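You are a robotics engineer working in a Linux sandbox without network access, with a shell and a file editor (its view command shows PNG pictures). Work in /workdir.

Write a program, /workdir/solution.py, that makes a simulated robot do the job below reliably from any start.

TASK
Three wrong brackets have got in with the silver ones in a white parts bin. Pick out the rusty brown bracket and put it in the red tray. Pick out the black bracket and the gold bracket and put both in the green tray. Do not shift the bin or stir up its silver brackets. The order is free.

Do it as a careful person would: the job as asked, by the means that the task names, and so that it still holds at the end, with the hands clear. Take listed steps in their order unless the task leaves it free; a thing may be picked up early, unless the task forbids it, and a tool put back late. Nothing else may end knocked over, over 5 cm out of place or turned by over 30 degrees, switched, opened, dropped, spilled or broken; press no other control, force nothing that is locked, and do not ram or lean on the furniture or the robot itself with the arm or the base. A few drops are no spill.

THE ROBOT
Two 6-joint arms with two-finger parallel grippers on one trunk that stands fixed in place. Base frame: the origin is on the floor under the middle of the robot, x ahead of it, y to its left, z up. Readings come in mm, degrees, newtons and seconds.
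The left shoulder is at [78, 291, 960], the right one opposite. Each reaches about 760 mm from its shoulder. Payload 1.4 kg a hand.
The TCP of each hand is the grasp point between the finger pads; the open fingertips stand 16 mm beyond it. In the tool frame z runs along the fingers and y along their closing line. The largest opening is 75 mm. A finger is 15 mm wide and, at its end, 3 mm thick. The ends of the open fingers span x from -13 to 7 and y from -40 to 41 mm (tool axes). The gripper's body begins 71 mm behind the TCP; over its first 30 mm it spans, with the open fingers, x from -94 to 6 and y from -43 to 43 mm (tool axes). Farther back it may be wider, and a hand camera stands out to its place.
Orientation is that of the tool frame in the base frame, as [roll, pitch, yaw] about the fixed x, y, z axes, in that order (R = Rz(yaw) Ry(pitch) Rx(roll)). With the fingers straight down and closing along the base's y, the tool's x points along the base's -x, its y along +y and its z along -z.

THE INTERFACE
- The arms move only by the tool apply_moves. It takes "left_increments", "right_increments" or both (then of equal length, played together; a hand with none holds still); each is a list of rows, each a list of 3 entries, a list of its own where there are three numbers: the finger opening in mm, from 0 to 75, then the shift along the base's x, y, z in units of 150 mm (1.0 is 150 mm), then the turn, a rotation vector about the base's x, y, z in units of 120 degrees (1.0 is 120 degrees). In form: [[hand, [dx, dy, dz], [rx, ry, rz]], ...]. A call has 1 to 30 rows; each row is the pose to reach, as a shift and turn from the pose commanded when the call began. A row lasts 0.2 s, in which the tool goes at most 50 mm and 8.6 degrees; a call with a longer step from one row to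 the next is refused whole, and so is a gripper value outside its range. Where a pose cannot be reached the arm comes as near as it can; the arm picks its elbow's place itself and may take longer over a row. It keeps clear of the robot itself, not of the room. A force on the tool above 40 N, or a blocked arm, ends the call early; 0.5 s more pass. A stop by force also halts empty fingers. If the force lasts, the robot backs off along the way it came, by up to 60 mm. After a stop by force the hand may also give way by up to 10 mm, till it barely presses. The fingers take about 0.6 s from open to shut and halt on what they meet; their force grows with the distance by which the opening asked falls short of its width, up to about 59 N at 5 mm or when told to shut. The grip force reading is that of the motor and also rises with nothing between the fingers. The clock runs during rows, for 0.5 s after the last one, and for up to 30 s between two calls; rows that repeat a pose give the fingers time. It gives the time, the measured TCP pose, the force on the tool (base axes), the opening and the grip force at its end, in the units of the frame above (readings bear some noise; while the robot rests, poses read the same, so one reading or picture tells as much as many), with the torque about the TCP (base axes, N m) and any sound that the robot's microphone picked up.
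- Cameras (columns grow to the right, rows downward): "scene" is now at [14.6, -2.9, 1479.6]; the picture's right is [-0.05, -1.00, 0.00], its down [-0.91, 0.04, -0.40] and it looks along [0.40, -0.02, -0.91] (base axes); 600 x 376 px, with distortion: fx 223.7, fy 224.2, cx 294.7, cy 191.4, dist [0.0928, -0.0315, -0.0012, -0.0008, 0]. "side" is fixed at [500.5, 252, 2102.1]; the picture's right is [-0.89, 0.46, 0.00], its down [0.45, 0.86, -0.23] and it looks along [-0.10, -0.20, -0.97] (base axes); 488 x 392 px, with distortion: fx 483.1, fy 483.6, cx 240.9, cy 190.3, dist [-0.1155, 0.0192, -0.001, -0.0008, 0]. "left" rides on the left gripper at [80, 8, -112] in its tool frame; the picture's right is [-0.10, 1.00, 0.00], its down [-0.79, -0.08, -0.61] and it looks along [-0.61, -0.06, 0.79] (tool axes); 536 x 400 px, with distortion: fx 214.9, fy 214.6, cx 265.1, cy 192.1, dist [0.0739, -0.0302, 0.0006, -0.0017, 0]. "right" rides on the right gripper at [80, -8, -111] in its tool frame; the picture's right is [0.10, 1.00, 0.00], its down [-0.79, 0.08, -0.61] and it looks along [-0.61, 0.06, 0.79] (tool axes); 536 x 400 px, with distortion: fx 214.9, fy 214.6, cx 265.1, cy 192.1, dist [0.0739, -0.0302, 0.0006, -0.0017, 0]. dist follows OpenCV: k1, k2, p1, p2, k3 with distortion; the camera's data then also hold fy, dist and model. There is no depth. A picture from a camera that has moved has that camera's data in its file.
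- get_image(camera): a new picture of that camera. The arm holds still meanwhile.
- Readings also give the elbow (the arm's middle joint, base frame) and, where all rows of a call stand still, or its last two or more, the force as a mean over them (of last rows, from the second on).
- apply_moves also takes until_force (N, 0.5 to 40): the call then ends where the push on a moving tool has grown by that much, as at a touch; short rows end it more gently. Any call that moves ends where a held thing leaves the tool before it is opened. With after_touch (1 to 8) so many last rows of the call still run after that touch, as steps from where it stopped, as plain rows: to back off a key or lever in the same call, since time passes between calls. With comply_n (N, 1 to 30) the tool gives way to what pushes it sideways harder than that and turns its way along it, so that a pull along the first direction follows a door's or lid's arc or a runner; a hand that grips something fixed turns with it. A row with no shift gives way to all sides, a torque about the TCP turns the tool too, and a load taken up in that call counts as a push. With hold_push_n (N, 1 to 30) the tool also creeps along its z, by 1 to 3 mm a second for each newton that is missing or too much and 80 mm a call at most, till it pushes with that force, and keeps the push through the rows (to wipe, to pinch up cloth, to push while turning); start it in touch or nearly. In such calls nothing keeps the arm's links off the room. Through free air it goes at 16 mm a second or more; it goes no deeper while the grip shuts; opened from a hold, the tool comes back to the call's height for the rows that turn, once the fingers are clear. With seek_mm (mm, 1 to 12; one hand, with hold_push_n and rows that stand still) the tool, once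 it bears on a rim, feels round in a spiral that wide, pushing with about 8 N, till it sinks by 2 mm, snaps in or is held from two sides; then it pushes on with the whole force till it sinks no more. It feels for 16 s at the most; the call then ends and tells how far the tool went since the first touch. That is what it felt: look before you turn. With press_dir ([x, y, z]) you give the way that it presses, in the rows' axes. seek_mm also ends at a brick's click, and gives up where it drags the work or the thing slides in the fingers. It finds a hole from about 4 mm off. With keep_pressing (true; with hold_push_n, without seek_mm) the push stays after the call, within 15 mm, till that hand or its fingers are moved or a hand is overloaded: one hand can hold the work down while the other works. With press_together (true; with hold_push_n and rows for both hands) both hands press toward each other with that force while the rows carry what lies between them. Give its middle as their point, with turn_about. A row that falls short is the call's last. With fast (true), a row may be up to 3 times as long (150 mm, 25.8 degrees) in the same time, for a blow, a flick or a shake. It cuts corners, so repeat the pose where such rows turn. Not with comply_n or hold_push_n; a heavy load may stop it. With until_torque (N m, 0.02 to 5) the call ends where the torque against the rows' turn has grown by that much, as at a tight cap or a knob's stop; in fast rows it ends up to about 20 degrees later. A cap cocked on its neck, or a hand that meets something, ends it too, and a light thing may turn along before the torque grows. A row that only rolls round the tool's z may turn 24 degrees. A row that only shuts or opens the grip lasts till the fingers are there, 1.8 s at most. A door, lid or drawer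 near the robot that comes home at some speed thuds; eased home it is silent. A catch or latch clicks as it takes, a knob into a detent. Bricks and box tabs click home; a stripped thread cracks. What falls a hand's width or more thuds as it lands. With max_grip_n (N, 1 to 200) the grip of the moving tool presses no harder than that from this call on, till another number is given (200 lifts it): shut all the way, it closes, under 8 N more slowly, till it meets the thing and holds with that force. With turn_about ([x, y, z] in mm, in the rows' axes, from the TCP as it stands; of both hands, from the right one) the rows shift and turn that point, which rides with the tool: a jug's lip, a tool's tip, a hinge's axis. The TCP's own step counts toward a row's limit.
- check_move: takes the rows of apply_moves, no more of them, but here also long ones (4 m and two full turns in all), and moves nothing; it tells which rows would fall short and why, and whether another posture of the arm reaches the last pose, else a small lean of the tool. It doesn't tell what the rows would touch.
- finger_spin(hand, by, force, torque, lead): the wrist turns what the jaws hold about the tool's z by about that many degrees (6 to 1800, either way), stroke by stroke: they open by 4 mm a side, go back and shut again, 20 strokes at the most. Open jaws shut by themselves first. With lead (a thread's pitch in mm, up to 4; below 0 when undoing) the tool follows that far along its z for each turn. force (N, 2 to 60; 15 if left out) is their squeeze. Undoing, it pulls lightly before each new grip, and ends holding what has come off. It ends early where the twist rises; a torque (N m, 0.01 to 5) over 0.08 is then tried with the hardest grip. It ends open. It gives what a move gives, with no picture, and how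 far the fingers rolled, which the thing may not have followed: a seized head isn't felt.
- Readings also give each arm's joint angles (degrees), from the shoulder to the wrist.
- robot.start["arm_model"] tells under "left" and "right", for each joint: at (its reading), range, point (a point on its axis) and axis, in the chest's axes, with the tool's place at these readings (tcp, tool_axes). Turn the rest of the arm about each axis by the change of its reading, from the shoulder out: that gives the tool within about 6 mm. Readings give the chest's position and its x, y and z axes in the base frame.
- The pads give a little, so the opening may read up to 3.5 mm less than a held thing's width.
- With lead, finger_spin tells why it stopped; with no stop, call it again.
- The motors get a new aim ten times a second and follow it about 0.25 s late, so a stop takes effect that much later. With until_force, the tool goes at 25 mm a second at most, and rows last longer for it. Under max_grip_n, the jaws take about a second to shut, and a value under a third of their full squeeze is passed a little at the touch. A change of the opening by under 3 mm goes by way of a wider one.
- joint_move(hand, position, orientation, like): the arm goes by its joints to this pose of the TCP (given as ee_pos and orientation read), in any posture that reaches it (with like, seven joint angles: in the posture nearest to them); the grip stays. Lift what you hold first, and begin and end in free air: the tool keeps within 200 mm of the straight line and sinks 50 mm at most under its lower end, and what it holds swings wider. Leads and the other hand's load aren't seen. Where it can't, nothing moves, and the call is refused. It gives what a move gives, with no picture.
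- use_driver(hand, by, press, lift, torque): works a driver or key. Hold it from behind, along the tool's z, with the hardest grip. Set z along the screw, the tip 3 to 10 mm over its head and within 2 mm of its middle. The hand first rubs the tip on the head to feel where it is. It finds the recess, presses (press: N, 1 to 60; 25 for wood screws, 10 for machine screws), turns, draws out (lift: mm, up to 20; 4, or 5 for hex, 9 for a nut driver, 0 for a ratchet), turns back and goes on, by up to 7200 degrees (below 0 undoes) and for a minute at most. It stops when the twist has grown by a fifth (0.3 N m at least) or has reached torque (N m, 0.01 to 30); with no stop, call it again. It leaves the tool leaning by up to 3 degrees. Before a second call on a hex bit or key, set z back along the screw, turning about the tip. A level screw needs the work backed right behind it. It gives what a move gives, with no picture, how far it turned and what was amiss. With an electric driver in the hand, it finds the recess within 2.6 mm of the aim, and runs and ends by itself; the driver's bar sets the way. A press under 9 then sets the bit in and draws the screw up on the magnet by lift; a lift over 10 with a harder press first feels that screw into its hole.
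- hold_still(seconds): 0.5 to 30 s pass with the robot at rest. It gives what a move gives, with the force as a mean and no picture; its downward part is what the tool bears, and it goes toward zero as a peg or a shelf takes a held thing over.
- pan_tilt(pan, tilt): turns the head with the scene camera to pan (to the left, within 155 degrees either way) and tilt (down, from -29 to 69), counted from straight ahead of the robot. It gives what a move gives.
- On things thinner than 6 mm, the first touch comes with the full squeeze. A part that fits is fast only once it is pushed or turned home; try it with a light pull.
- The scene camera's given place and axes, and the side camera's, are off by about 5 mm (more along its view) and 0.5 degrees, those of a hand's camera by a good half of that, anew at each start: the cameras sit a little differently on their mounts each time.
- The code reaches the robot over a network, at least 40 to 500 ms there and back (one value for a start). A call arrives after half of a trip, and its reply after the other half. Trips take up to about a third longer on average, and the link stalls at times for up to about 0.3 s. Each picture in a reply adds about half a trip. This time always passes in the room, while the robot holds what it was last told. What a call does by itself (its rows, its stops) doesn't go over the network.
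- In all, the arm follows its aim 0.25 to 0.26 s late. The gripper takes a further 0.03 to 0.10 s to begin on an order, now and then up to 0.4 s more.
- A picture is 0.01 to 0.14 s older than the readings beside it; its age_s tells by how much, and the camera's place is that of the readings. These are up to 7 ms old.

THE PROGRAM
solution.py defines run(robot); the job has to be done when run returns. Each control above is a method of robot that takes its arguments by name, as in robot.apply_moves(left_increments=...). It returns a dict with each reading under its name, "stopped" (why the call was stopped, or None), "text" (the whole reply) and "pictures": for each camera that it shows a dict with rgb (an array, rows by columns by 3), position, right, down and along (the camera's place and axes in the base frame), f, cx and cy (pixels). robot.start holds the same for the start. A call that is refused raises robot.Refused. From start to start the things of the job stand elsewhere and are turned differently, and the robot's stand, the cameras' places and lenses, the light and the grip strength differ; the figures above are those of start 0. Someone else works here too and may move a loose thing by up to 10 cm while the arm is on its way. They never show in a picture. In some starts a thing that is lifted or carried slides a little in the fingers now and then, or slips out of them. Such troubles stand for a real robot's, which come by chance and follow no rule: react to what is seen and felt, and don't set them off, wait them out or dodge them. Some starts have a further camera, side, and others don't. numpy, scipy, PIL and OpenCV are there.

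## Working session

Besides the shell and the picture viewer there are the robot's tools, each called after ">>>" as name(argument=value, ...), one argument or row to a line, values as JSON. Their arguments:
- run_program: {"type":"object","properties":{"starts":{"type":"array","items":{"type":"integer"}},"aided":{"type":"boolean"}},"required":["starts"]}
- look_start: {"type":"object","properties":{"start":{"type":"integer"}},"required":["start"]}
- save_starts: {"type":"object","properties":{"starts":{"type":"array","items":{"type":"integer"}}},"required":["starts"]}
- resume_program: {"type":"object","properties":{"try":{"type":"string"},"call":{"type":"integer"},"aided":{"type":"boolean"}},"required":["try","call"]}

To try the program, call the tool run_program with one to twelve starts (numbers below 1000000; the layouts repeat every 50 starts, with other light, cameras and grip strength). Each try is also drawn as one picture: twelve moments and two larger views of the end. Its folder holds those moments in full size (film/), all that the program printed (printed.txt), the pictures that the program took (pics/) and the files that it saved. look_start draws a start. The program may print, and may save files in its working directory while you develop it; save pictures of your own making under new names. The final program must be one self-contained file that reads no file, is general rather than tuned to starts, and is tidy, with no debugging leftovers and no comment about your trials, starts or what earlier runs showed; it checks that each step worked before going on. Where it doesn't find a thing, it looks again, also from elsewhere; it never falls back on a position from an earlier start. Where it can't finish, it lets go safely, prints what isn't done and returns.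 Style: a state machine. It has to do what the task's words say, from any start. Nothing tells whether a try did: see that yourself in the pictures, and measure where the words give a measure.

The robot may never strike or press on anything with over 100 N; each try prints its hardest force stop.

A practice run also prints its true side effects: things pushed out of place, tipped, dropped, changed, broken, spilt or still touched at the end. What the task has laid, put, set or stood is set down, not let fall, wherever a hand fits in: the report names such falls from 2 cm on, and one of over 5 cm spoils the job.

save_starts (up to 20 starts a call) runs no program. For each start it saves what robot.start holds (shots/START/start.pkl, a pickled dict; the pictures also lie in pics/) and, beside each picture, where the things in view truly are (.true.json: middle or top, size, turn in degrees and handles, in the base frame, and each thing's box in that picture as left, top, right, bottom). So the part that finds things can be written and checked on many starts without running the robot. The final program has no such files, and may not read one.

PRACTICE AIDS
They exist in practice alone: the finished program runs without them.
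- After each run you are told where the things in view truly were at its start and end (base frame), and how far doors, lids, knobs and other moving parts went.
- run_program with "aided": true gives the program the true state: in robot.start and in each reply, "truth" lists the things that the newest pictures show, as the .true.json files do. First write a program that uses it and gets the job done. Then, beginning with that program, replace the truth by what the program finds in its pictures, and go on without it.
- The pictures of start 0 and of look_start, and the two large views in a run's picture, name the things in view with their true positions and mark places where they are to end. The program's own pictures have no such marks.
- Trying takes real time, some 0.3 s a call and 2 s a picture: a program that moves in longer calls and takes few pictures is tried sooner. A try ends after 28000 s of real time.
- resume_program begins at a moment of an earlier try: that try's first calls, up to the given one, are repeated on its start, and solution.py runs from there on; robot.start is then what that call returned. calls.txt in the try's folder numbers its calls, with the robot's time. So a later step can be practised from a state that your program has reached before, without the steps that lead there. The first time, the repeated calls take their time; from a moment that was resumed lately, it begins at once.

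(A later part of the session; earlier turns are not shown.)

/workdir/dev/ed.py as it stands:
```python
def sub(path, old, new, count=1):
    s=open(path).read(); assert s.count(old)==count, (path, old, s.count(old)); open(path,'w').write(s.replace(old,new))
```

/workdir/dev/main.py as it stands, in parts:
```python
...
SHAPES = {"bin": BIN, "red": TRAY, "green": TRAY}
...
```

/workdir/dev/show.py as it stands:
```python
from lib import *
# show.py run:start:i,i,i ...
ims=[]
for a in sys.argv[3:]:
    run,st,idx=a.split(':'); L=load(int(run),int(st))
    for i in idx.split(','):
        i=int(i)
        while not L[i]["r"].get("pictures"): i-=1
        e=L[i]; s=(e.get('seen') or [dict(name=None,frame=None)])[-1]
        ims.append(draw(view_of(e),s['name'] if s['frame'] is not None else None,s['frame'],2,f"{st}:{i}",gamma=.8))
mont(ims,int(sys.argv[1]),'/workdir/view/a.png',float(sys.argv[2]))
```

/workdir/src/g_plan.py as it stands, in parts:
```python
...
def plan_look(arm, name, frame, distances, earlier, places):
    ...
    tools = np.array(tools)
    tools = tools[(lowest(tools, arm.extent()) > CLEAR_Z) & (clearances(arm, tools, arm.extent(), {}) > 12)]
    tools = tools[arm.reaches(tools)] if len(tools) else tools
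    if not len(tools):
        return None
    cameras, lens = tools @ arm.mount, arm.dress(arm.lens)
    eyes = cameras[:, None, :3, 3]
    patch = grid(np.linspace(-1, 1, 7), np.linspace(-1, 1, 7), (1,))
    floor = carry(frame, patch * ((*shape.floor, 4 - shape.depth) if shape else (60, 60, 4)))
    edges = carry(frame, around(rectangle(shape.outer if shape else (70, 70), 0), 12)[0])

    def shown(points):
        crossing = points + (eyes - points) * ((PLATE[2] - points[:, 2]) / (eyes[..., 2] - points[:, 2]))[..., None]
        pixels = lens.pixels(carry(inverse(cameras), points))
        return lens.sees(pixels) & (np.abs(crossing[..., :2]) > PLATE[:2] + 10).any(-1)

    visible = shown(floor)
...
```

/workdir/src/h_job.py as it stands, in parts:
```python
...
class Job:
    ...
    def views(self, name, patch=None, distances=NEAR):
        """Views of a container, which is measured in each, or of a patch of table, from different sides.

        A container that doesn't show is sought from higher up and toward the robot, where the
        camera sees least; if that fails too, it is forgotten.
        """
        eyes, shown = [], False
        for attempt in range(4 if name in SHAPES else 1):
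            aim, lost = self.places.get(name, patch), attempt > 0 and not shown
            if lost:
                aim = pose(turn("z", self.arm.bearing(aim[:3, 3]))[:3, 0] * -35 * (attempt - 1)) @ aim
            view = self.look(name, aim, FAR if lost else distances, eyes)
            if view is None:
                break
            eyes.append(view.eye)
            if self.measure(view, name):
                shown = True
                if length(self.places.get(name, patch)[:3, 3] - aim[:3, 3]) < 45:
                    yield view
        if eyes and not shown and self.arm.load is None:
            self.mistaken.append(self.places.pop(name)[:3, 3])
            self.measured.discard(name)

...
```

>>> run_program(
  starts=[133,132,141,142,143,144],
)

```text
start 133: the program ran to its end; ended at 348 s after 152 calls; force stops 0; side effects: none; picture: runs/041_start133/film.png
truly, at the start (base frame, mm): black bracket middle [376.0, 20.0, 824.0], turned 0.0 degrees; pass tray middle [431.0, 298.0, 794.0], turned 38.0 degrees; yellow zinc bracket middle [376.0, -7.0, 824.0], turned 0.0 degrees; rusty bracket middle [376.0, 47.0, 824.0], turned 0.0 degrees; reject tray middle [489.0, -203.0, 794.0], turned 1.0 degrees; steel bracket middle [424.0, 57.0, 824.0], turned -179.0 degrees; steel bracket middle [428.0, 41.0, 824.0], turned 177.0 degrees; steel bracket middle [417.0, 12.0, 824.0], turned 117.0 degrees; steel bracket middle [435.0, 26.0, 826.0], turned -93.0 degrees; steel bracket middle [425.0, 12.0, 827.0], turned 165.0 degrees; white parts bin middle [400.0, 20.0, 813.0], turned -90.0 degrees; steel bracket middle [422.0, 1.0, 829.0], turned 153.0 degrees; steel bracket middle [423.0, -2.0, 829.0], turned 153.0 degrees;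 steel bracket middle [424.0, -19.0, 826.0], turned -13.0 degrees; steel bracket middle [442.0, 3.0, 831.0], turned 85.0 degrees; steel bracket middle [427.0, -18.0, 824.0], turned -11.0 degrees
truly, at the end (base frame, mm): black bracket middle [424.0, 398.0, 791.0], turned -59.0 degrees; pass tray middle [405.0, 385.0, 794.0], turned 40.0 degrees; yellow zinc bracket middle [387.0, 371.0, 788.0], turned 13.0 degrees; rusty bracket middle [491.0, -203.0, 788.0], turned -4.0 degrees; reject tray middle [489.0, -203.0, 794.0], turned 1.0 degrees; steel bracket middle [571.0, 340.0, 783.0], turned 8.0 degrees; steel bracket middle [424.0, 57.0, 824.0], turned -179.0 degrees; steel bracket middle [571.0, 274.0, 784.0], turned -26.0 degrees; steel bracket middle [428.0, 41.0, 824.0], turned 177.0 degrees; steel bracket middle [424.0, -19.0, 826.0], turned -13.0 degrees; steel bracket middle [427.0, -18.0, 824.0], turned -11.0 degrees; pocket tray middle [582.0, 480.0, 784.0], turned -90.0 degrees; steel bracket middle [423.0, -2.0, 829.0], turned 153.0 degrees; steel bracket middle [435.0, 26.0, 826.0], turned -93.0 degrees; task lamp middle [646.0, -438.0, 982.0], turned -90.0 degrees; steel bracket middle [422.0, 1.0, 829.0], turned 153.0 degrees
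truly, parts that move: lamp button slides from 0 (shut) to 2 (open) mm: -0 at the start, -0 to -0 on the way, -0 at the end; sample button slides from 0 (shut) to 2 (open) mm: -0 at the start, -0 to -0 on the way, -0 at the end; tare button slides from 0 (shut) to 2 (open) mm: -0 at the start, -0 to -0 on the way, -0 at the end; scale power button slides from 0 (shut) to 2 (open) mm: -0 at the start, -0 to -0 on the way, -0 at the end
153 calls; {'survey': 1, 'approach': 14, 'grasp': 6, 'deliver': 6, 'recover': 3}

start 132: the program ran to its end; ended at 468 s after 193 calls; force stops 0; side effects: none; picture: runs/041_start132/film.png
truly, at the start (base frame, mm): black bracket middle [426.0, -30.0, 824.0], turned 0.0 degrees; pass tray middle [507.0, 190.0, 794.0], turned 115.0 degrees; yellow zinc bracket middle [426.0, -57.0, 824.0], turned 0.0 degrees; rusty bracket middle [426.0, -3.0, 824.0], turned 0.0 degrees; reject tray middle [370.0, -204.0, 794.0], turned 108.0 degrees; steel bracket middle [474.0, -69.0, 826.0], turned -13.0 degrees; steel bracket middle [473.0, -52.0, 829.0], turned 153.0 degrees; steel bracket middle [472.0, -49.0, 829.0], turned 153.0 degrees; steel bracket middle [467.0, -38.0, 824.0], turned 117.0 degrees; steel bracket middle [475.0, -38.0, 827.0], turned 165.0 degrees; white parts bin middle [450.0, -30.0, 813.0], turned -90.0 degrees; steel bracket middle [492.0, -47.0, 831.0], turned 85.0 degrees; steel bracket middle [485.0, -24.0, 826.0], turned -93.0 degrees; steel bracket middle [478.0, -9.0, 824.0], turned 177.0 degrees; steel bracket middle [474.0, 7.0, 824.0], turned -179.0 degrees; steel bracket middle [621.0, 224.0, 784.0], turned -26.0 degrees
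truly, at the end (base frame, mm): black bracket middle [518.0, 115.0, 784.0], turned -120.0 degrees; pass tray middle [507.0, 190.0, 794.0], turned 115.0 degrees; yellow zinc bracket middle [518.0, 171.0, 789.0], turned 16.0 degrees; rusty bracket middle [372.0, -203.0, 788.0], turned 14.0 degrees; reject tray middle [370.0, -204.0, 794.0], turned 108.0 degrees; steel bracket middle [474.0, -69.0, 826.0], turned -13.0 degrees; steel bracket middle [477.0, -68.0, 824.0], turned -11.0 degrees; steel bracket middle [474.0, -54.0, 832.0], turned 160.0 degrees; steel bracket middle [473.0, -51.0, 831.0], turned 160.0 degrees; steel bracket middle [621.0, 290.0, 783.0], turned 8.0 degrees; steel bracket middle [468.0, -42.0, 825.0], turned 124.0 degrees; steel bracket middle [475.0, -40.0, 828.0], turned 161.0 degrees; steel bracket middle [493.0, -47.0, 832.0], turned 87.0 degrees; steel bracket middle [621.0, 224.0, 784.0], turned -26.0 degrees; white parts bin middle [450.0, -30.0, 813.0], turned -90.0 degrees; pocket tray middle [632.0, 430.0, 784.0], turned -90.0 degrees
truly, parts that move: lamp button slides from 0 (shut) to 2 (open) mm: -0 at the start, -0 to -0 on the way, -0 at the end
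Not done: the black bracket was not seen in the green tray.
194 calls; {'survey': 1, 'approach': 6, 'grasp': 5, 'deliver': 5, 'recover': 3}

start 141: the program ran to its end; ended at 244 s after 131 calls; force stops 0; side effects: none; picture: runs/041_start141/film.png
truly, at the start (base frame, mm): black bracket middle [476.0, 20.0, 824.0], turned 0.0 degrees; pass tray middle [449.0, 249.0, 794.0], turned 91.0 degrees; yellow zinc bracket middle [476.0, -7.0, 824.0], turned 0.0 degrees; rusty bracket middle [476.0, 47.0, 824.0], turned 0.0 degrees; reject tray middle [398.0, -206.0, 794.0], turned 132.0 degrees; steel bracket middle [524.0, 57.0, 824.0], turned -179.0 degrees; steel bracket middle [524.0, -19.0, 826.0], turned -13.0 degrees; white parts bin middle [500.0, 20.0, 813.0], turned -90.0 degrees; steel bracket middle [528.0, 41.0, 824.0], turned 177.0 degrees; steel bracket middle [523.0, -2.0, 829.0], turned 153.0 degrees; steel bracket middle [522.0, 1.0, 829.0], turned 153.0 degrees; steel bracket middle [525.0, 12.0, 827.0], turned 165.0 degrees; steel bracket middle [535.0, 26.0, 826.0], turned -93.0 degrees; steel bracket middle [542.0, 3.0, 831.0], turned 85.0 degrees
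truly, at the end (base frame, mm): black bracket middle [450.0, 269.0, 789.0], turned -2.0 degrees; pass tray middle [449.0, 249.0, 794.0], turned 91.0 degrees; yellow zinc bracket middle [449.0, 228.0, 788.0], turned 23.0 degrees; rusty bracket middle [399.0, -205.0, 788.0], turned 21.0 degrees; reject tray middle [398.0, -206.0, 794.0], turned 132.0 degrees; steel bracket middle [524.0, 57.0, 824.0], turned -179.0 degrees; steel bracket middle [524.0, -19.0, 826.0], turned -13.0 degrees
truly, parts that move: lamp button slides from 0 (shut) to 2 (open) mm: -0 at the start, -0 to -0 on the way, -0 at the end; right cupboard left door turns from 0 (shut) to 100 (open) degrees: 0 at the start, 0 to 0 on the way, 0 at the end
132 calls; {'survey': 1, 'approach': 6, 'grasp': 6, 'deliver': 6, 'recover': 3}

start 142: the program ran to its end; ended at 241 s after 125 calls; force stops 0; side effects: none; picture: runs/041_start142/film.png
truly, at the start (base frame, mm): black bracket middle [426.0, 20.0, 824.0], turned 0.0 degrees; pass tray middle [390.0, 226.0, 794.0], turned -100.0 degrees; yellow zinc bracket middle [426.0, -7.0, 824.0], turned 0.0 degrees; rusty bracket middle [426.0, 47.0, 824.0], turned 0.0 degrees; reject tray middle [555.0, -195.0, 794.0], turned -66.0 degrees; steel bracket middle [474.0, -19.0, 826.0], turned -13.0 degrees; steel bracket middle [475.0, 12.0, 827.0], turned 165.0 degrees; white parts bin middle [450.0, 20.0, 813.0], turned -90.0 degrees; steel bracket middle [492.0, 3.0, 831.0], turned 85.0 degrees; steel bracket middle [485.0, 26.0, 826.0], turned -93.0 degrees; steel bracket middle [474.0, 57.0, 824.0], turned -179.0 degrees; steel bracket middle [478.0, 41.0, 824.0], turned 177.0 degrees; steel bracket middle [621.0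, 274.0, 784.0], turned -26.0 degrees; steel bracket middle [621.0, 340.0, 783.0], turned 8.0 degrees
truly, at the end (base frame, mm): black bracket middle [396.0, 247.0, 789.0], turned -11.0 degrees; pass tray middle [390.0, 226.0, 794.0], turned -100.0 degrees; yellow zinc bracket middle [385.0, 206.0, 788.0], turned -18.0 degrees; rusty bracket middle [560.0, -194.0, 788.0], turned 12.0 degrees; reject tray middle [555.0, -195.0, 794.0], turned -66.0 degrees; steel bracket middle [474.0, 57.0, 824.0], turned -179.0 degrees; steel bracket middle [621.0, 340.0, 783.0], turned 8.0 degrees; steel bracket middle [478.0, 41.0, 824.0], turned 177.0 degrees; steel bracket middle [621.0, 274.0, 784.0], turned -26.0 degrees; steel bracket middle [474.0, -19.0, 826.0], turned -13.0 degrees; white parts bin middle [450.0, 20.0, 813.0], turned -90.0 degrees; steel bracket middle [485.0, 26.0, 826.0], turned -93.0 degrees; steel bracket middle [467.0, 12.0, 824.0], turned 118.0 degrees; steel bracket middle [475.0, 12.0, 827.0], turned 165.0 degrees; pocket tray middle [632.0, 480.0, 784.0], turned -90.0 degrees; steel bracket middle [473.0, -2.0, 829.0], turned 153.0 degrees
truly, parts that move: lamp button slides from 0 (shut) to 2 (open) mm: -0 at the start, -0 to -0 on the way, -0 at the end
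126 calls; {'survey': 1, 'approach': 6, 'grasp': 6, 'deliver': 6, 'recover': 3}

start 143: the program ran to its end; ended at 484 s after 205 calls; force stops 0; side effects: none; picture: runs/041_start143/film.png
truly, at the start (base frame, mm): black bracket middle [476.0, 70.0, 824.0], turned 0.0 degrees; pass tray middle [524.0, 304.0, 794.0], turned 5.0 degrees; yellow zinc bracket middle [476.0, 43.0, 824.0], turned 0.0 degrees; rusty bracket middle [476.0, 97.0, 824.0], turned 0.0 degrees; reject tray middle [488.0, -122.0, 794.0], turned 118.0 degrees; steel bracket middle [524.0, 107.0, 824.0], turned -179.0 degrees; steel bracket middle [528.0, 91.0, 824.0], turned 177.0 degrees; white parts bin middle [500.0, 70.0, 813.0], turned -90.0 degrees; steel bracket middle [524.0, 31.0, 826.0], turned -13.0 degrees; steel bracket middle [517.0, 62.0, 824.0], turned 117.0 degrees; steel bracket middle [523.0, 48.0, 829.0], turned 153.0 degrees; steel bracket middle [522.0, 51.0, 829.0], turned 153.0 degrees; steel bracket middle [525.0, 62.0, 827.0], turned 165.0 degrees; steel bracket middle [535.0, 76.0, 826.0], turned -93.0 degrees; steel bracket middle [542.0, 53.0, 831.0], turned 85.0 degrees; steel bracket middle [671.0, 323.0, 784.0], turned -26.0 degrees
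truly, at the end (base frame, mm): black bracket middle [461.0, 147.0, 784.0], turned 4.0 degrees; pass tray middle [524.0, 304.0, 794.0], turned 5.0 degrees; yellow zinc bracket middle [507.0, 303.0, 789.0], turned 4.0 degrees; rusty bracket middle [490.0, -122.0, 791.0], turned 62.0 degrees; reject tray middle [488.0, -122.0, 794.0], turned 118.0 degrees; steel bracket middle [524.0, 107.0, 824.0], turned -179.0 degrees; steel bracket middle [528.0, 91.0, 825.0], turned 177.0 degrees; white parts bin middle [500.0, 70.0, 813.0], turned -90.0 degrees; steel bracket middle [535.0, 76.0, 826.0], turned -93.0 degrees; steel bracket middle [517.0, 59.0, 824.0], turned 119.0 degrees
Not done: the black bracket was not seen in the green tray.
206 calls; {'survey': 1, 'approach': 6, 'grasp': 5, 'deliver': 5, 'recover': 3}

start 144: the program ran to its end; ended at 332 s after 144 calls; force stops 0; side effects: none; picture: runs/041_start144/film.png
truly, at the start (base frame, mm): black bracket middle [376.0, 70.0, 824.0], turned 0.0 degrees; pass tray middle [459.0, 212.0, 794.0], turned 67.0 degrees; yellow zinc bracket middle [376.0, 43.0, 824.0], turned 0.0 degrees; rusty bracket middle [376.0, 97.0, 824.0], turned 0.0 degrees; reject tray middle [312.0, -167.0, 794.0], turned -113.0 degrees; steel bracket middle [424.0, 107.0, 824.0], turned -179.0 degrees; steel bracket middle [428.0, 91.0, 824.0], turned 177.0 degrees; steel bracket middle [417.0, 62.0, 824.0], turned 117.0 degrees; white parts bin middle [400.0, 70.0, 813.0], turned -90.0 degrees; steel bracket middle [425.0, 62.0, 827.0], turned 165.0 degrees; steel bracket middle [435.0, 76.0, 826.0], turned -93.0 degrees; steel bracket middle [424.0, 31.0, 826.0], turned -13.0 degrees; steel bracket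 middle [422.0, 51.0, 829.0], turned 153.0 degrees; steel bracket middle [423.0, 48.0, 829.0], turned 153.0 degrees; steel bracket middle [427.0, 32.0, 824.0], turned -11.0 degrees; steel bracket middle [442.0, 53.0, 831.0], turned 85.0 degrees
truly, at the end (base frame, mm): black bracket middle [453.0, 194.0, 788.0], turned -49.0 degrees; pass tray middle [459.0, 213.0, 794.0], turned 67.0 degrees; yellow zinc bracket middle [466.0, 233.0, 789.0], turned -10.0 degrees; rusty bracket middle [308.0, -176.0, 788.0], turned 72.0 degrees; reject tray middle [312.0, -167.0, 794.0], turned -113.0 degrees; steel bracket middle [426.0, 106.0, 825.0], turned -175.0 degrees; steel bracket middle [428.0, 91.0, 824.0], turned 177.0 degrees; steel bracket middle [571.0, 390.0, 783.0], turned 8.0 degrees; steel bracket middle [571.0, 324.0, 784.0], turned -26.0 degrees; steel bracket middle [435.0, 76.0, 826.0], turned -93.0 degrees; task lamp middle [646.0, -388.0, 982.0], turned -90.0 degrees; white parts bin middle [400.0, 70.0, 813.0], turned -90.0 degrees; steel bracket middle [417.0, 61.0, 824.0], turned 118.0 degrees; steel bracket middle [425.0, 62.0, 827.0], turned 165.0 degrees; steel bracket middle [422.0, 50.0, 829.0], turned 153.0 degrees; steel bracket middle [423.0, 48.0, 829.0], turned 153.0 degrees
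truly, parts that move: lamp button slides from 0 (shut) to 2 (open) mm: -0 at the start, -0 to -0 on the way, -0 at the end
145 calls; {'survey': 1, 'approach': 7, 'grasp': 6, 'deliver': 6, 'recover': 3}
```

```bash
cd /workdir; for s in 132 143; do echo == $s; awk '/FAULT drop black/{f=1} f' runs/041_start$s/trace.txt | grep -v "move \|q=0\|in bin\|in red\|in green" | cut -c1-190 | head -45; done; awk '/FAULT drop black/{f=1} f' runs/041_start132/trace.txt | grep -B1 "in table" | grep move | awk '{print $1+1}' | head -8 | tr '\n' ','; echo;  awk '/FAULT drop black/{f=1} f' runs/041_start143/trace.txt | grep -B1 "in table" | grep move | awk '{print $1+1}' | head -8 | tr '\n' ','; cat dev/wb3.py
```

```text
== 132
  FAULT drop black row 7 of 17 
[103 t=188.4] recover black left w=0.0
[104 t=190.1] choose black left w=23.1
[104 t=190.1] scout black left w=23.1
[104 t=190.1] locate black left w=23.1
      black in table: []
      black in table: [(351, 0.36, [521.9, 116.2, 784.5], -120, 1.0)]
      black in table: []
      black in table: []
      black in table: []
      black in table: []
      black in table: []
[144 t=306.8] choose black left w=23.1
[145 t=315.2] scout black right w=31.3
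[148 t=323.5] locate black right w=23.2
      black in table: [(547, 0.7, [516.9, 124.4, 784.5], -122, 1.0), (367, 0.44, [518.4, 128.2, 784.1], 68, 0.9)]
[150 t=326.9] approach black right w=23.2
[150 t=326.9] choose black right w=23.2
[151 t=334.7] scout black left w=23.1
[153 t=338.8] locate black left w=23.1
      black in table: [(391, 0.41, [521.2, 112.9, 784.5], -120, 1.0), (366, 0.39, [521.9, 112.9, 784.5], -124, 1.0)]
      black in table: [(34, 0.06, [675.4, 149.7, 787.0], 168, 0.0)]
      black in table: [(78, 0.11, [627.2, 291.4, 784.5], -172, 1.0)]
      black in table: []
      black in table: []
      black in table: []
      black in table: []
[193 t=459.4] choose black left w=23.1
[193 t=459.4] finish black left w=23.1
== 143
  FAULT drop black row 16 of 27 
[96 t=183.2] recover black left w=0.1
[97 t=184.8] choose black left w=22.7
[97 t=184.8] scout black left w=22.7
[97 t=184.8] locate black left w=22.7
      black in table: []
      black in table: []
      black in table: []
      black in table: []
      black in table: []
      black in table: [(449, 0.53, [472.2, 143.6, 784.5], -178, 1.0), (329, 0.3, [466.9, 137.6, 784.1], -128, 0.9)]
[118 t=236.7] approach black left w=22.7
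[118 t=236.7] choose black left w=22.7
[119 t=242.7] scout black right w=22.7
[119 t=242.7] choose black right w=22.7
[119 t=242.7] scout black left w=22.7
[121 t=246.7] locate black left w=22.7
      black in table: [(224, 0.28, [482.4, 140.3, 784.5], -178, 1.0), (200, 0.17, [479.4, 135.1, 784.5], 78, 1.0), (217, 0.17, [492.2, 130.6, 784.5], -88, 1.0)]
      black in table: []
      black in table: []
      black in table: []
      black in table: []
      black in table: []
      black in table: []
[162 t=356.1] choose black left w=22.7
[164 t=366.2] scout black right w=22.7
[164 t=366.2] choose black right w=22.7
[164 t=366.2] scout black left w=22.7
[166 t=370.3] locate black left w=22.7
      black in table: [(96, 0.08, [487.7, 135.8, 784.5], 100, 1.0), (88, 0.07, [483.9, 135.1, 784.5], 78, 1.0)]
      black in table: []
      black in table: []
      black in table: []
      black in table: []
      black in table: []
      black in table: []
[205 t=475.8] choose black left w=22.7
[205 t=475.8] finish black left w=22.7
105,124,126,128,130,132,134,149,
107,109,111,113,115,117,122,141,from lib import *
ims=[]
for spec in sys.argv[1:]:
    run,st,i,c=spec.split(':'); L=load(int(run),int(st)); e=L[int(i)]; cam=list(e['r']['pictures'])[0]
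    v=view_of(e,overview=L[0]['r']['pictures'][cam]); G=Ground(v,*e['ground']); px=v.project(G.cells,e['ground'][1])
    rgb=np.clip(sample(v.rgb,px),0,255); rgb=(255*(rgb/255)**.7).astype(np.uint8)[...,::-1]
    g=lambda x:cv2.cvtColor(np.clip(x*127+128,0,255).astype(np.uint8),cv2.COLOR_GRAY2BGR)
    s=np.s_[35:-35,30:-30]; med=np.median(G.tints[:,G.seen&G.floor],1)
    im=np.hstack([rgb[s],g(G.evidence(c))[s],g(G.tints[0]*2)[s],g(G.tints[1]*2)[s],g(G.tints[2]-med[2])[s]]); cv2.putText(im,spec,(2,10),0,.4,(0,0,255),1); ims.append(im)
    print(spec,med,[(round(m[1],2),m[2][:2,3].round()) for m in G.matches(c)])
mont(ims,1,'/workdir/view/a.png',1.3)
```

```bash
cd /workdir/dev; export OMP_NUM_THREADS=1; python wb3.py 41:132:124:black 41:132:154:black 41:143:117:black 41:143:122:black; cp ../view/a.png ../view/b.png; python show.py 3 0.6 41:132:105,124,149 41:143:107,117,122
```

```text
41:132:124:black [-0.01 -0.01  5.37] [(np.float32(0.36), array([522.00, 116.00])), (np.float32(-0.25), array([673.00, 148.00])), (np.float32(-0.0), array([619.00, 221.00]))]
41:132:154:black [-0.02  0.01  5.30] [(np.float32(0.41), array([521.00, 113.00])), (np.float32(0.0), array([484.00, 178.00])), (np.float32(0.39), array([522.00, 113.00]))]
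41:143:117:black [-0.03  0.04  5.23] [(np.float32(0.53), array([472.00, 144.00])), (np.float32(0.3), array([467.00, 138.00])), (np.float32(0.0), array([567.00, 119.00]))]
41:143:122:black [-0.03  0.04  5.10] [(np.float32(0.28), array([482.00, 140.00])), (np.float32(0.17), array([479.00, 135.00])), (np.float32(0.17), array([492.00, 131.00]))]
```

View /workdir/view/a.png

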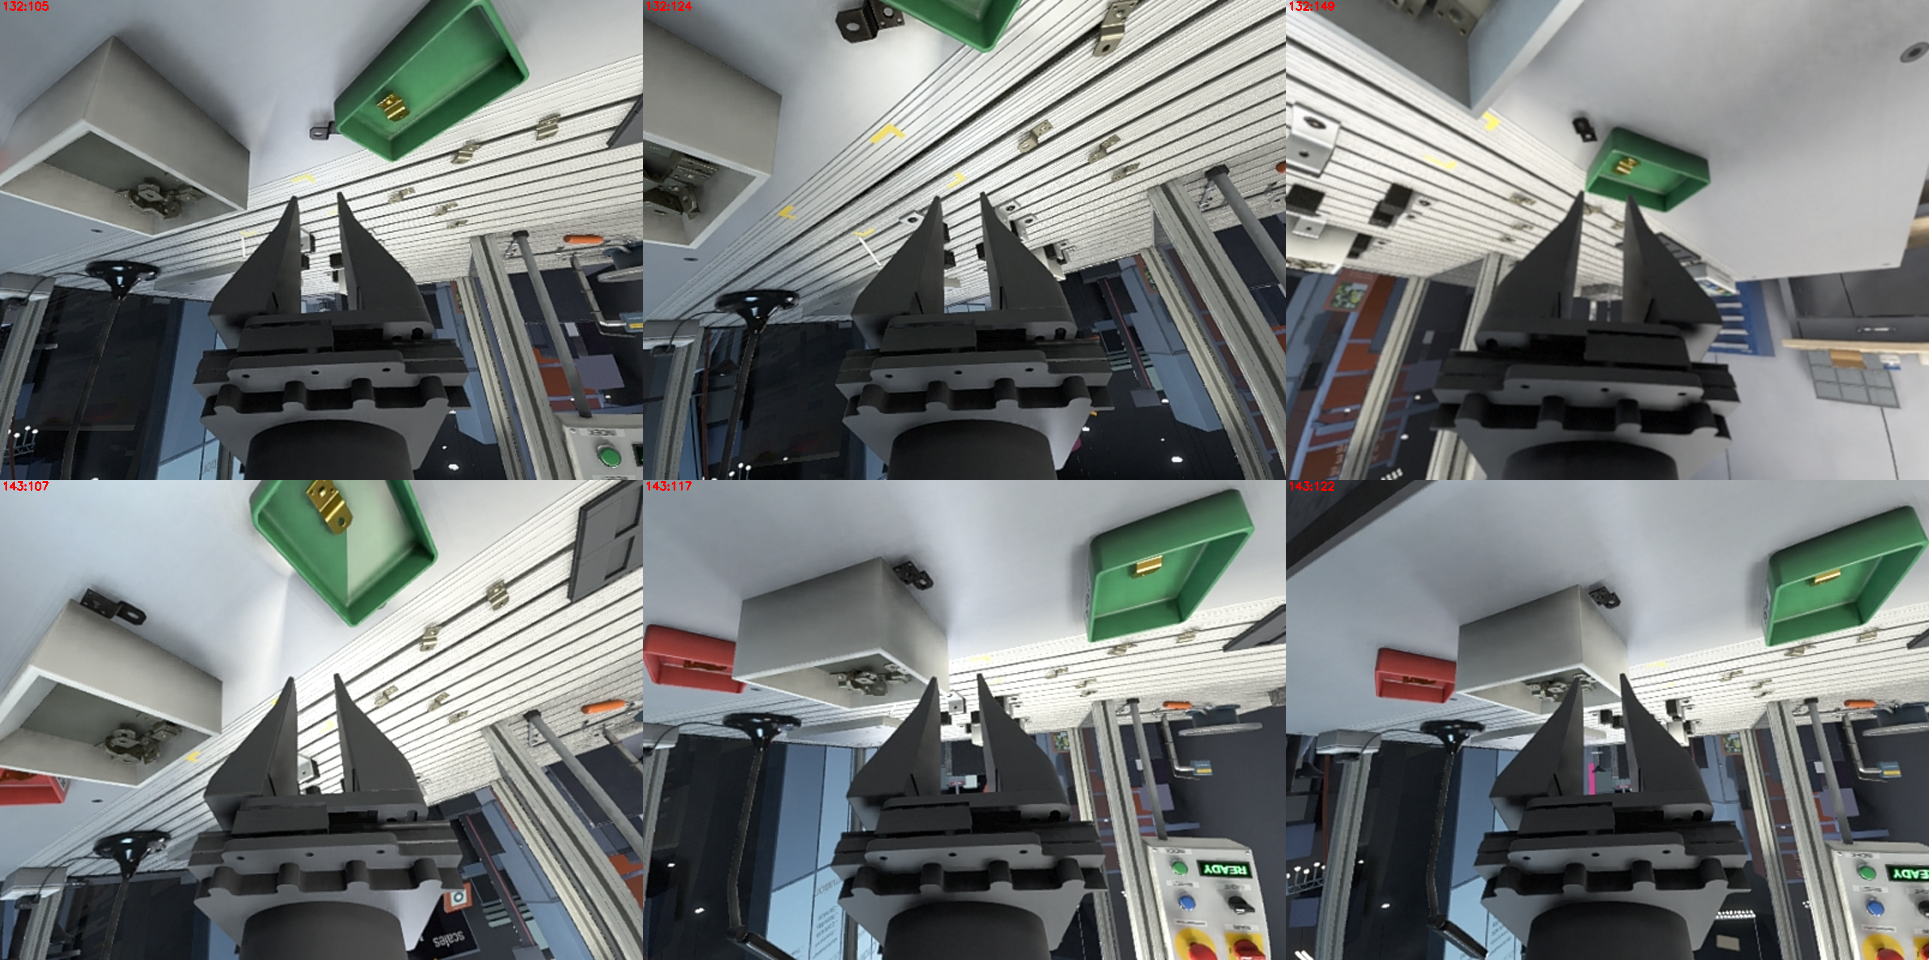

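View /workdir/view/b.png

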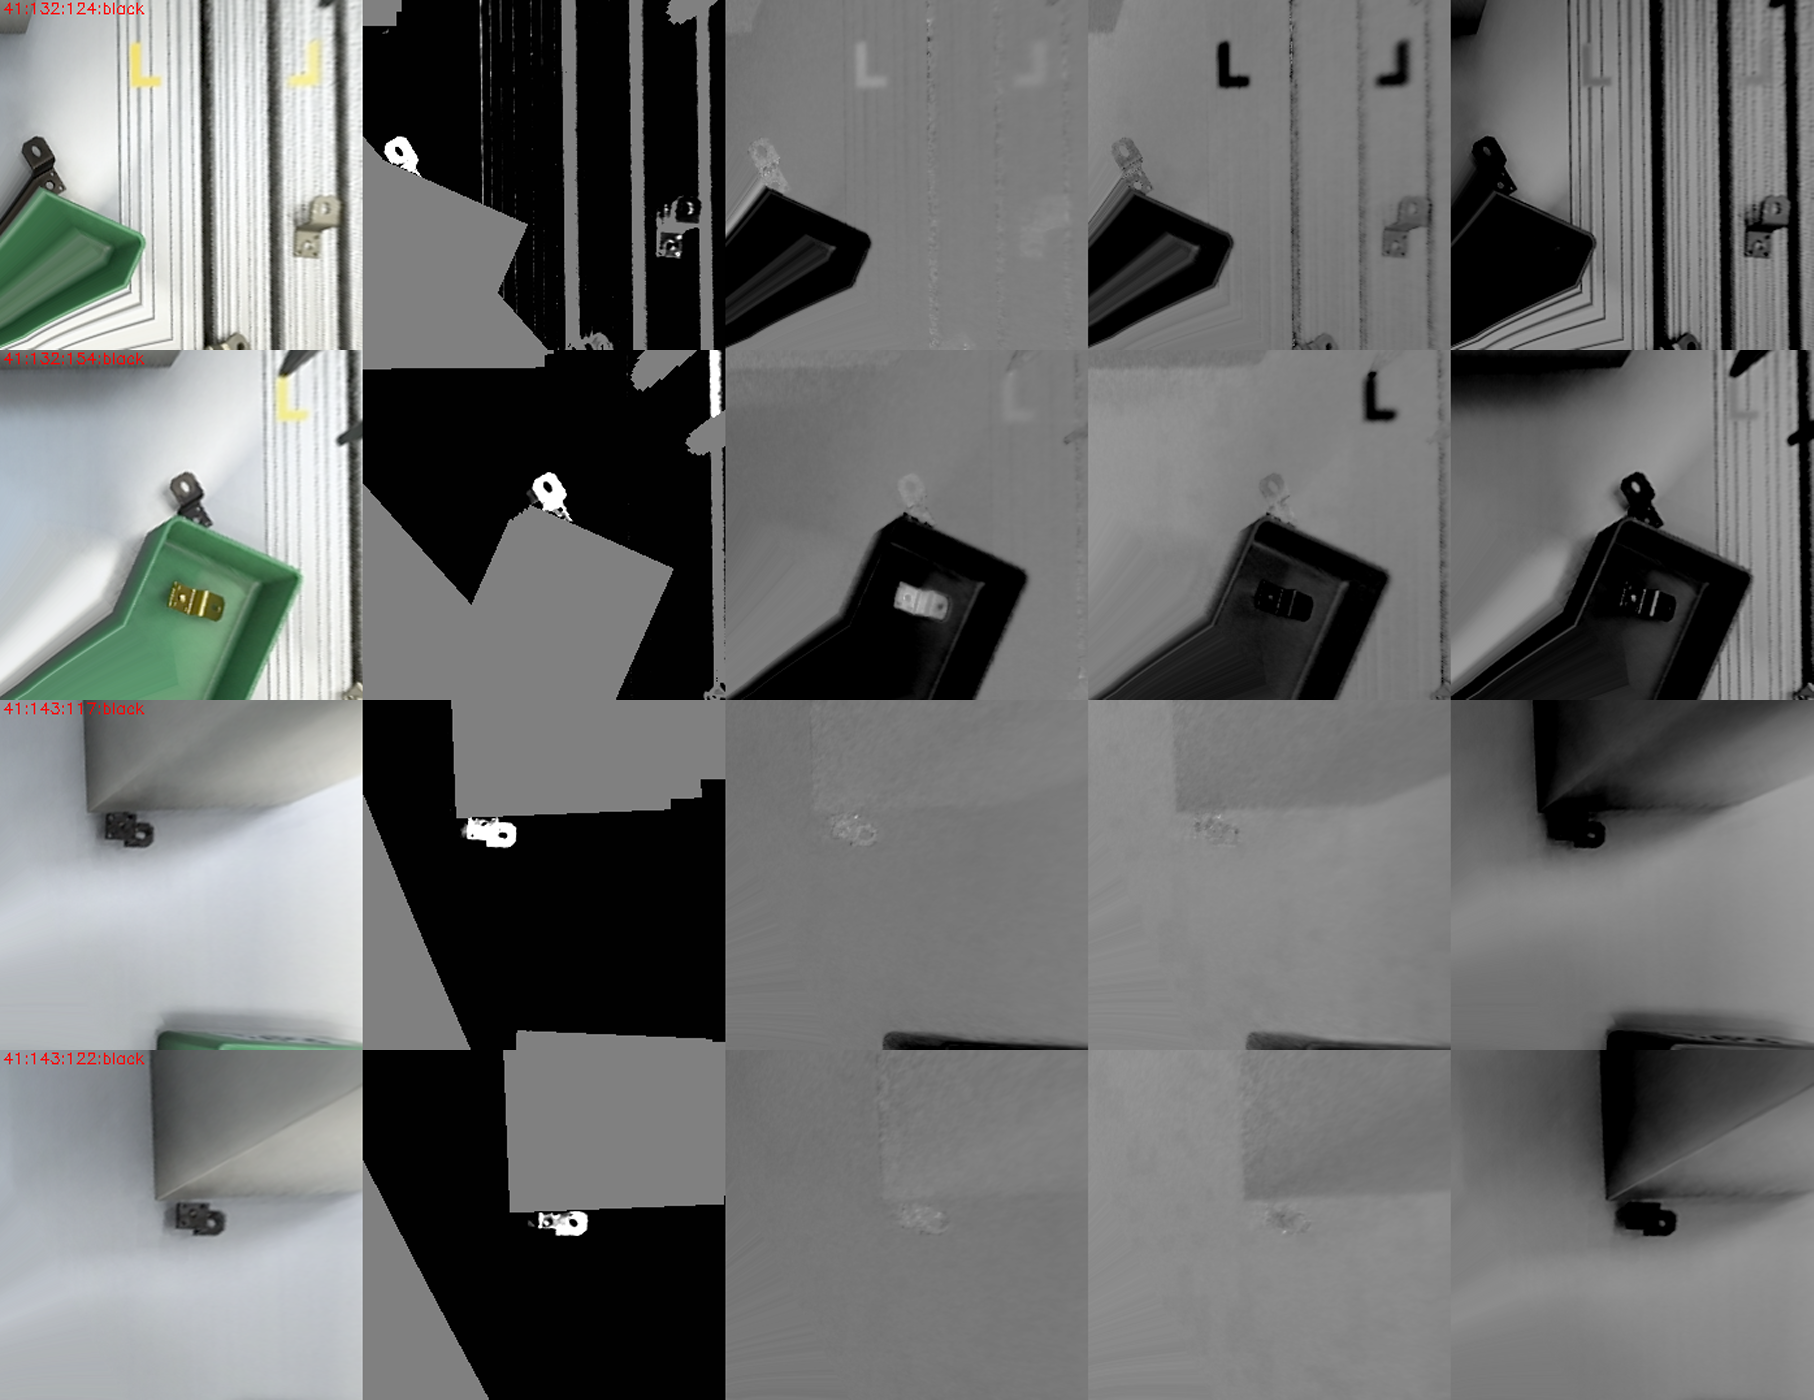

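```bash
cd /workdir; export OMP_NUM_THREADS=1 OPENBLAS_NUM_THREADS=1; PYTHONPATH=dev python - <<'E'
from ed import sub
sub('src/h_job.py','range(4 if name in SHAPES else 1)','range(4 if name in SHAPES else 2)')
sub('src/g_plan.py','if shape else (60, 60, 4)))','if shape else (35, 35, 4)))')
E
./build.sh dev dev/fault_slip.py
```

```text
1503 solution.py
```

>>> run_program(
  starts=[132,145,146,148,149,150],
)

```text
start 132: the program ran to its end; ended at 246 s after 123 calls; force stops 0; side effects: none; picture: runs/042_start132/film.png
truly, at the start (base frame, mm): black bracket middle [426.0, -30.0, 824.0], turned 0.0 degrees; pass tray middle [507.0, 190.0, 794.0], turned 115.0 degrees; yellow zinc bracket middle [426.0, -57.0, 824.0], turned 0.0 degrees; rusty bracket middle [426.0, -3.0, 824.0], turned 0.0 degrees; reject tray middle [370.0, -204.0, 794.0], turned 108.0 degrees; steel bracket middle [474.0, -69.0, 826.0], turned -13.0 degrees; steel bracket middle [473.0, -52.0, 829.0], turned 153.0 degrees; steel bracket middle [472.0, -49.0, 829.0], turned 153.0 degrees; steel bracket middle [467.0, -38.0, 824.0], turned 117.0 degrees; steel bracket middle [475.0, -38.0, 827.0], turned 165.0 degrees; white parts bin middle [450.0, -30.0, 813.0], turned -90.0 degrees; steel bracket middle [492.0, -47.0, 831.0], turned 85.0 degrees; steel bracket middle [485.0, -24.0, 826.0], turned -93.0 degrees; steel bracket middle [478.0, -9.0, 824.0], turned 177.0 degrees; steel bracket middle [474.0, 7.0, 824.0], turned -179.0 degrees; steel bracket middle [621.0, 224.0, 784.0], turned -26.0 degrees
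truly, at the end (base frame, mm): black bracket middle [516.0, 173.0, 788.0], turned 30.0 degrees; pass tray middle [507.0, 190.0, 794.0], turned 115.0 degrees; yellow zinc bracket middle [499.0, 209.0, 789.0], turned -8.0 degrees; rusty bracket middle [375.0, -203.0, 788.0], turned 15.0 degrees; reject tray middle [370.0, -204.0, 794.0], turned 108.0 degrees; steel bracket middle [474.0, -69.0, 826.0], turned -13.0 degrees; steel bracket middle [477.0, -68.0, 824.0], turned -11.0 degrees; steel bracket middle [473.0, -52.0, 829.0], turned 153.0 degrees; steel bracket middle [472.0, -49.0, 829.0], turned 153.0 degrees; steel bracket middle [621.0, 290.0, 783.0], turned 8.0 degrees; steel bracket middle [467.0, -38.0, 824.0], turned 118.0 degrees; steel bracket middle [492.0, -47.0, 831.0], turned 85.0 degrees; steel bracket middle [475.0, -38.0, 827.0], turned 165.0 degrees; white parts bin middle [450.0, -30.0, 813.0], turned -90.0 degrees; steel bracket middle [621.0, 224.0, 784.0], turned -26.0 degrees; steel bracket middle [474.0, 8.0, 825.0], turned 170.0 degrees
124 calls; {'survey': 1, 'approach': 6, 'grasp': 6, 'deliver': 6, 'recover': 3}

start 145: the program ran to its end; ended at 264 s after 124 calls; force stops 0; side effects: none; picture: runs/042_start145/film.png
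truly, at the start (base frame, mm): black bracket middle [476.0, 20.0, 824.0], turned 0.0 degrees; pass tray middle [549.0, 215.0, 794.0], turned 148.0 degrees; yellow zinc bracket middle [476.0, -7.0, 824.0], turned 0.0 degrees; rusty bracket middle [476.0, 47.0, 824.0], turned 0.0 degrees; reject tray middle [423.0, -138.0, 794.0], turned -75.0 degrees; steel bracket middle [524.0, 57.0, 824.0], turned -179.0 degrees; white parts bin middle [500.0, 20.0, 813.0], turned -90.0 degrees; steel bracket middle [528.0, 41.0, 824.0], turned 177.0 degrees; steel bracket middle [517.0, 12.0, 824.0], turned 117.0 degrees; steel bracket middle [525.0, 12.0, 827.0], turned 165.0 degrees; steel bracket middle [522.0, 1.0, 829.0], turned 153.0 degrees; steel bracket middle [535.0, 26.0, 826.0], turned -93.0 degrees; steel bracket middle [523.0, -2.0, 829.0], turned 153.0 degrees; steel bracket middle [524.0, -19.0, 826.0], turned -13.0 degrees; steel bracket middle [542.0, 3.0, 831.0], turned 85.0 degrees; steel bracket middle [671.0, 273.0, 784.0], turned -26.0 degrees
truly, at the end (base frame, mm): black bracket middle [571.0, 201.0, 788.0], turned 151.0 degrees; pass tray middle [552.0, 214.0, 794.0], turned 148.0 degrees; yellow zinc bracket middle [534.0, 227.0, 791.0], turned -141.0 degrees; rusty bracket middle [425.0, -140.0, 788.0], turned -174.0 degrees; reject tray middle [423.0, -139.0, 794.0], turned -75.0 degrees; steel bracket middle [524.0, 57.0, 824.0], turned -179.0 degrees; steel bracket middle [528.0, 41.0, 824.0], turned 177.0 degrees
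truly, parts that move: lamp button slides from 0 (shut) to 2 (open) mm: -0 at the start, -0 to -0 on the way, -0 at the end
125 calls; {'survey': 1, 'approach': 6, 'grasp': 6, 'deliver': 6, 'recover': 3}

start 146: the program ran to its end; ended at 299 s after 132 calls; force stops 0; side effects: none; picture: runs/042_start146/film.png
truly, at the start (base frame, mm): black bracket middle [476.0, 20.0, 824.0], turned 0.0 degrees; pass tray middle [429.0, 175.0, 794.0], turned 75.0 degrees; yellow zinc bracket middle [476.0, -7.0, 824.0], turned 0.0 degrees; rusty bracket middle [476.0, 47.0, 824.0], turned 0.0 degrees; reject tray middle [458.0, -153.0, 794.0], turned 56.0 degrees; steel bracket middle [524.0, -19.0, 826.0], turned -13.0 degrees; steel bracket middle [527.0, -18.0, 824.0], turned -11.0 degrees; steel bracket middle [524.0, 57.0, 824.0], turned -179.0 degrees; steel bracket middle [523.0, -2.0, 829.0], turned 153.0 degrees; steel bracket middle [522.0, 1.0, 829.0], turned 153.0 degrees; steel bracket middle [517.0, 12.0, 824.0], turned 117.0 degrees; white parts bin middle [500.0, 20.0, 813.0], turned -90.0 degrees; steel bracket middle [528.0, 41.0, 824.0], turned 177.0 degrees; steel bracket middle [525.0, 12.0, 827.0], turned 165.0 degrees; steel bracket middle [542.0, 3.0, 831.0], turned 85.0 degrees; steel bracket middle [535.0, 26.0, 826.0], turned -93.0 degrees
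truly, at the end (base frame, mm): black bracket middle [431.0, 167.0, 788.0], turned -14.0 degrees; pass tray middle [427.0, 169.0, 794.0], turned 75.0 degrees; yellow zinc bracket middle [422.0, 151.0, 791.0], turned -15.0 degrees; rusty bracket middle [457.0, -154.0, 789.0], turned 15.0 degrees; reject tray middle [458.0, -153.0, 794.0], turned 56.0 degrees; steel bracket middle [524.0, 57.0, 824.0], turned -179.0 degrees; steel bracket middle [524.0, -19.0, 826.0], turned -13.0 degrees; steel bracket middle [528.0, 41.0, 824.0], turned 177.0 degrees
133 calls; {'survey': 1, 'approach': 7, 'grasp': 5, 'deliver': 5, 'recover': 3}

start 148: the program ran to its end; ended at 671 s after 224 calls; force stops 0; side effects: none; picture: runs/042_start148/film.png
truly, at the start (base frame, mm): black bracket middle [426.0, 20.0, 824.0], turned 0.0 degrees; pass tray middle [500.0, 247.0, 794.0], turned -140.0 degrees; yellow zinc bracket middle [426.0, -7.0, 824.0], turned 0.0 degrees; rusty bracket middle [426.0, 47.0, 824.0], turned 0.0 degrees; reject tray middle [451.0, -205.0, 794.0], turned -151.0 degrees; steel bracket middle [474.0, 57.0, 824.0], turned -179.0 degrees; steel bracket middle [478.0, 41.0, 824.0], turned 177.0 degrees; white parts bin middle [450.0, 20.0, 813.0], turned -90.0 degrees; steel bracket middle [467.0, 12.0, 824.0], turned 117.0 degrees; steel bracket middle [475.0, 12.0, 827.0], turned 165.0 degrees; steel bracket middle [485.0, 26.0, 826.0], turned -93.0 degrees; steel bracket middle [474.0, -19.0, 826.0], turned -13.0 degrees; steel bracket middle [473.0, -2.0, 829.0], turned 153.0 degrees; steel bracket middle [472.0, 1.0, 829.0], turned 153.0 degrees; steel bracket middle [492.0, 3.0, 831.0], turned 85.0 degrees; steel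 bracket middle [621.0, 274.0, 784.0], turned -26.0 degrees
truly, at the end (base frame, mm): black bracket middle [480.0, 92.0, 784.0], turned 176.0 degrees; pass tray middle [500.0, 247.0, 794.0], turned -140.0 degrees; yellow zinc bracket middle [486.0, 235.0, 788.0], turned -54.0 degrees; rusty bracket middle [453.0, -200.0, 789.0], turned 17.0 degrees; reject tray middle [451.0, -205.0, 794.0], turned -151.0 degrees; steel bracket middle [474.0, 57.0, 824.0], turned -179.0 degrees; steel bracket middle [621.0, 340.0, 783.0], turned 8.0 degrees; steel bracket middle [474.0, -19.0, 826.0], turned -13.0 degrees; steel bracket middle [621.0, 274.0, 784.0], turned -26.0 degrees; steel bracket middle [478.0, 41.0, 825.0], turned 177.0 degrees; steel bracket middle [473.0, -2.0, 829.0], turned 153.0 degrees; steel bracket middle [472.0, 0.0, 829.0], turned 153.0 degrees; pocket tray middle [632.0, 480.0, 784.0], turned -90.0 degrees; steel bracket middle [467.0, 12.0, 824.0], turned 118.0 degrees; steel bracket middle [492.0, 3.0, 831.0], turned 86.0 degrees; steel bracket middle [485.0, 26.0, 826.0], turned -93.0 degrees
truly, parts that move: lamp button slides from 0 (shut) to 2 (open) mm: -0 at the start, -0 to -0 on the way, -0 at the end
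Not done: the black bracket was not seen in the green tray.
225 calls; {'survey': 1, 'approach': 8, 'grasp': 6, 'deliver': 5, 'recover': 3}

start 149: the program ran to its end; ended at 243 s after 99 calls; force stops 0; side effects: none; picture: runs/042_start149/film.png
truly, at the start (base frame, mm): black bracket middle [426.0, -30.0, 824.0], turned 0.0 degrees; pass tray middle [357.0, 168.0, 794.0], turned -133.0 degrees; yellow zinc bracket middle [426.0, -57.0, 824.0], turned 0.0 degrees; rusty bracket middle [426.0, -3.0, 824.0], turned 0.0 degrees; reject tray middle [469.0, -257.0, 794.0], turned 0.0 degrees; steel bracket middle [474.0, -69.0, 826.0], turned -13.0 degrees; steel bracket middle [473.0, -52.0, 829.0], turned 153.0 degrees; steel bracket middle [472.0, -49.0, 829.0], turned 153.0 degrees; steel bracket middle [467.0, -38.0, 824.0], turned 117.0 degrees; steel bracket middle [475.0, -38.0, 827.0], turned 165.0 degrees; white parts bin middle [450.0, -30.0, 813.0], turned -90.0 degrees; steel bracket middle [492.0, -47.0, 831.0], turned 85.0 degrees; steel bracket middle [485.0, -24.0, 826.0], turned -93.0 degrees; steel bracket middle [478.0, -9.0, 824.0], turned 177.0 degrees; steel bracket middle [474.0, 7.0, 824.0], turned -179.0 degrees
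truly, at the end (base frame, mm): black bracket middle [372.0, 182.0, 788.0], turned -36.0 degrees; pass tray middle [358.0, 167.0, 794.0], turned -133.0 degrees; yellow zinc bracket middle [342.0, 154.0, 789.0], turned 136.0 degrees; rusty bracket middle [492.0, -233.0, 788.0], turned -171.0 degrees; reject tray middle [469.0, -257.0, 794.0], turned 0.0 degrees; steel bracket middle [474.0, -69.0, 826.0], turned -13.0 degrees; steel bracket middle [477.0, -68.0, 824.0], turned -11.0 degrees; steel bracket middle [473.0, -52.0, 829.0], turned 153.0 degrees; steel bracket middle [472.0, -49.0, 829.0], turned 153.0 degrees; steel bracket middle [621.0, 290.0, 783.0], turned 8.0 degrees; steel bracket middle [467.0, -38.0, 824.0], turned 118.0 degrees; steel bracket middle [492.0, -47.0, 831.0], turned 86.0 degrees; steel bracket middle [475.0, -38.0, 827.0], turned 165.0 degrees; white parts bin middle [450.0, -30.0, 813.0], turned -90.0 degrees; pocket tray middle [632.0, 430.0, 784.0], turned -90.0 degrees; steel bracket middle [621.0, 224.0, 784.0], turned -26.0 degrees
truly, parts that move: lamp button slides from 0 (shut) to 2 (open) mm: -0 at the start, -0 to -0 on the way, -0 at the end
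100 calls; {'survey': 1, 'approach': 6, 'grasp': 5, 'deliver': 5, 'recover': 3}

start 150: the program ran to its end; ended at 251 s after 117 calls; force stops 0; side effects: none; picture: runs/042_start150/film.png
truly, at the start (base frame, mm): black bracket middle [426.0, 20.0, 824.0], turned 0.0 degrees; pass tray middle [391.0, 257.0, 794.0], turned 125.0 degrees; yellow zinc bracket middle [426.0, -7.0, 824.0], turned 0.0 degrees; rusty bracket middle [426.0, 47.0, 824.0], turned 0.0 degrees; reject tray middle [428.0, -223.0, 794.0], turned 9.0 degrees; steel bracket middle [474.0, 57.0, 824.0], turned -179.0 degrees; white parts bin middle [450.0, 20.0, 813.0], turned -90.0 degrees; steel bracket middle [478.0, 41.0, 824.0], turned 177.0 degrees; steel bracket middle [467.0, 12.0, 824.0], turned 117.0 degrees; steel bracket middle [474.0, -19.0, 826.0], turned -13.0 degrees; steel bracket middle [475.0, 12.0, 827.0], turned 165.0 degrees; steel bracket middle [472.0, 1.0, 829.0], turned 153.0 degrees; steel bracket middle [473.0, -2.0, 829.0], turned 153.0 degrees; steel bracket middle [485.0, 26.0, 826.0], turned -93.0 degrees; steel bracket middle [492.0, 3.0, 831.0], turned 85.0 degrees
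truly, at the end (base frame, mm): black bracket middle [385.0, 272.0, 789.0], turned -19.0 degrees; pass tray middle [391.0, 257.0, 794.0], turned 125.0 degrees; yellow zinc bracket middle [404.0, 239.0, 788.0], turned 35.0 degrees; rusty bracket middle [430.0, -223.0, 788.0], turned -172.0 degrees; reject tray middle [428.0, -223.0, 794.0], turned 8.0 degrees; steel bracket middle [474.0, 57.0, 824.0], turned -179.0 degrees; steel bracket middle [621.0, 340.0, 783.0], turned 8.0 degrees; steel bracket middle [621.0, 274.0, 784.0], turned -26.0 degrees; steel bracket middle [478.0, 41.0, 824.0], turned 177.0 degrees; steel bracket middle [474.0, -19.0, 826.0], turned -13.0 degrees; white parts bin middle [450.0, 20.0, 813.0], turned -90.0 degrees; steel bracket middle [485.0, 26.0, 826.0], turned -93.0 degrees; pocket tray middle [632.0, 480.0, 784.0], turned -90.0 degrees; steel bracket middle [467.0, 12.0, 824.0], turned 118.0 degrees; steel bracket middle [473.0, -2.0, 829.0], turned 153.0 degrees; steel bracket middle [475.0, 12.0, 827.0], turned 165.0 degrees
truly, parts that move: lamp button slides from 0 (shut) to 2 (open) mm: -0 at the start, -0 to -0 on the way, -0 at the end
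118 calls; {'survey': 1, 'approach': 6, 'grasp': 6, 'deliver': 6, 'recover': 3}
```

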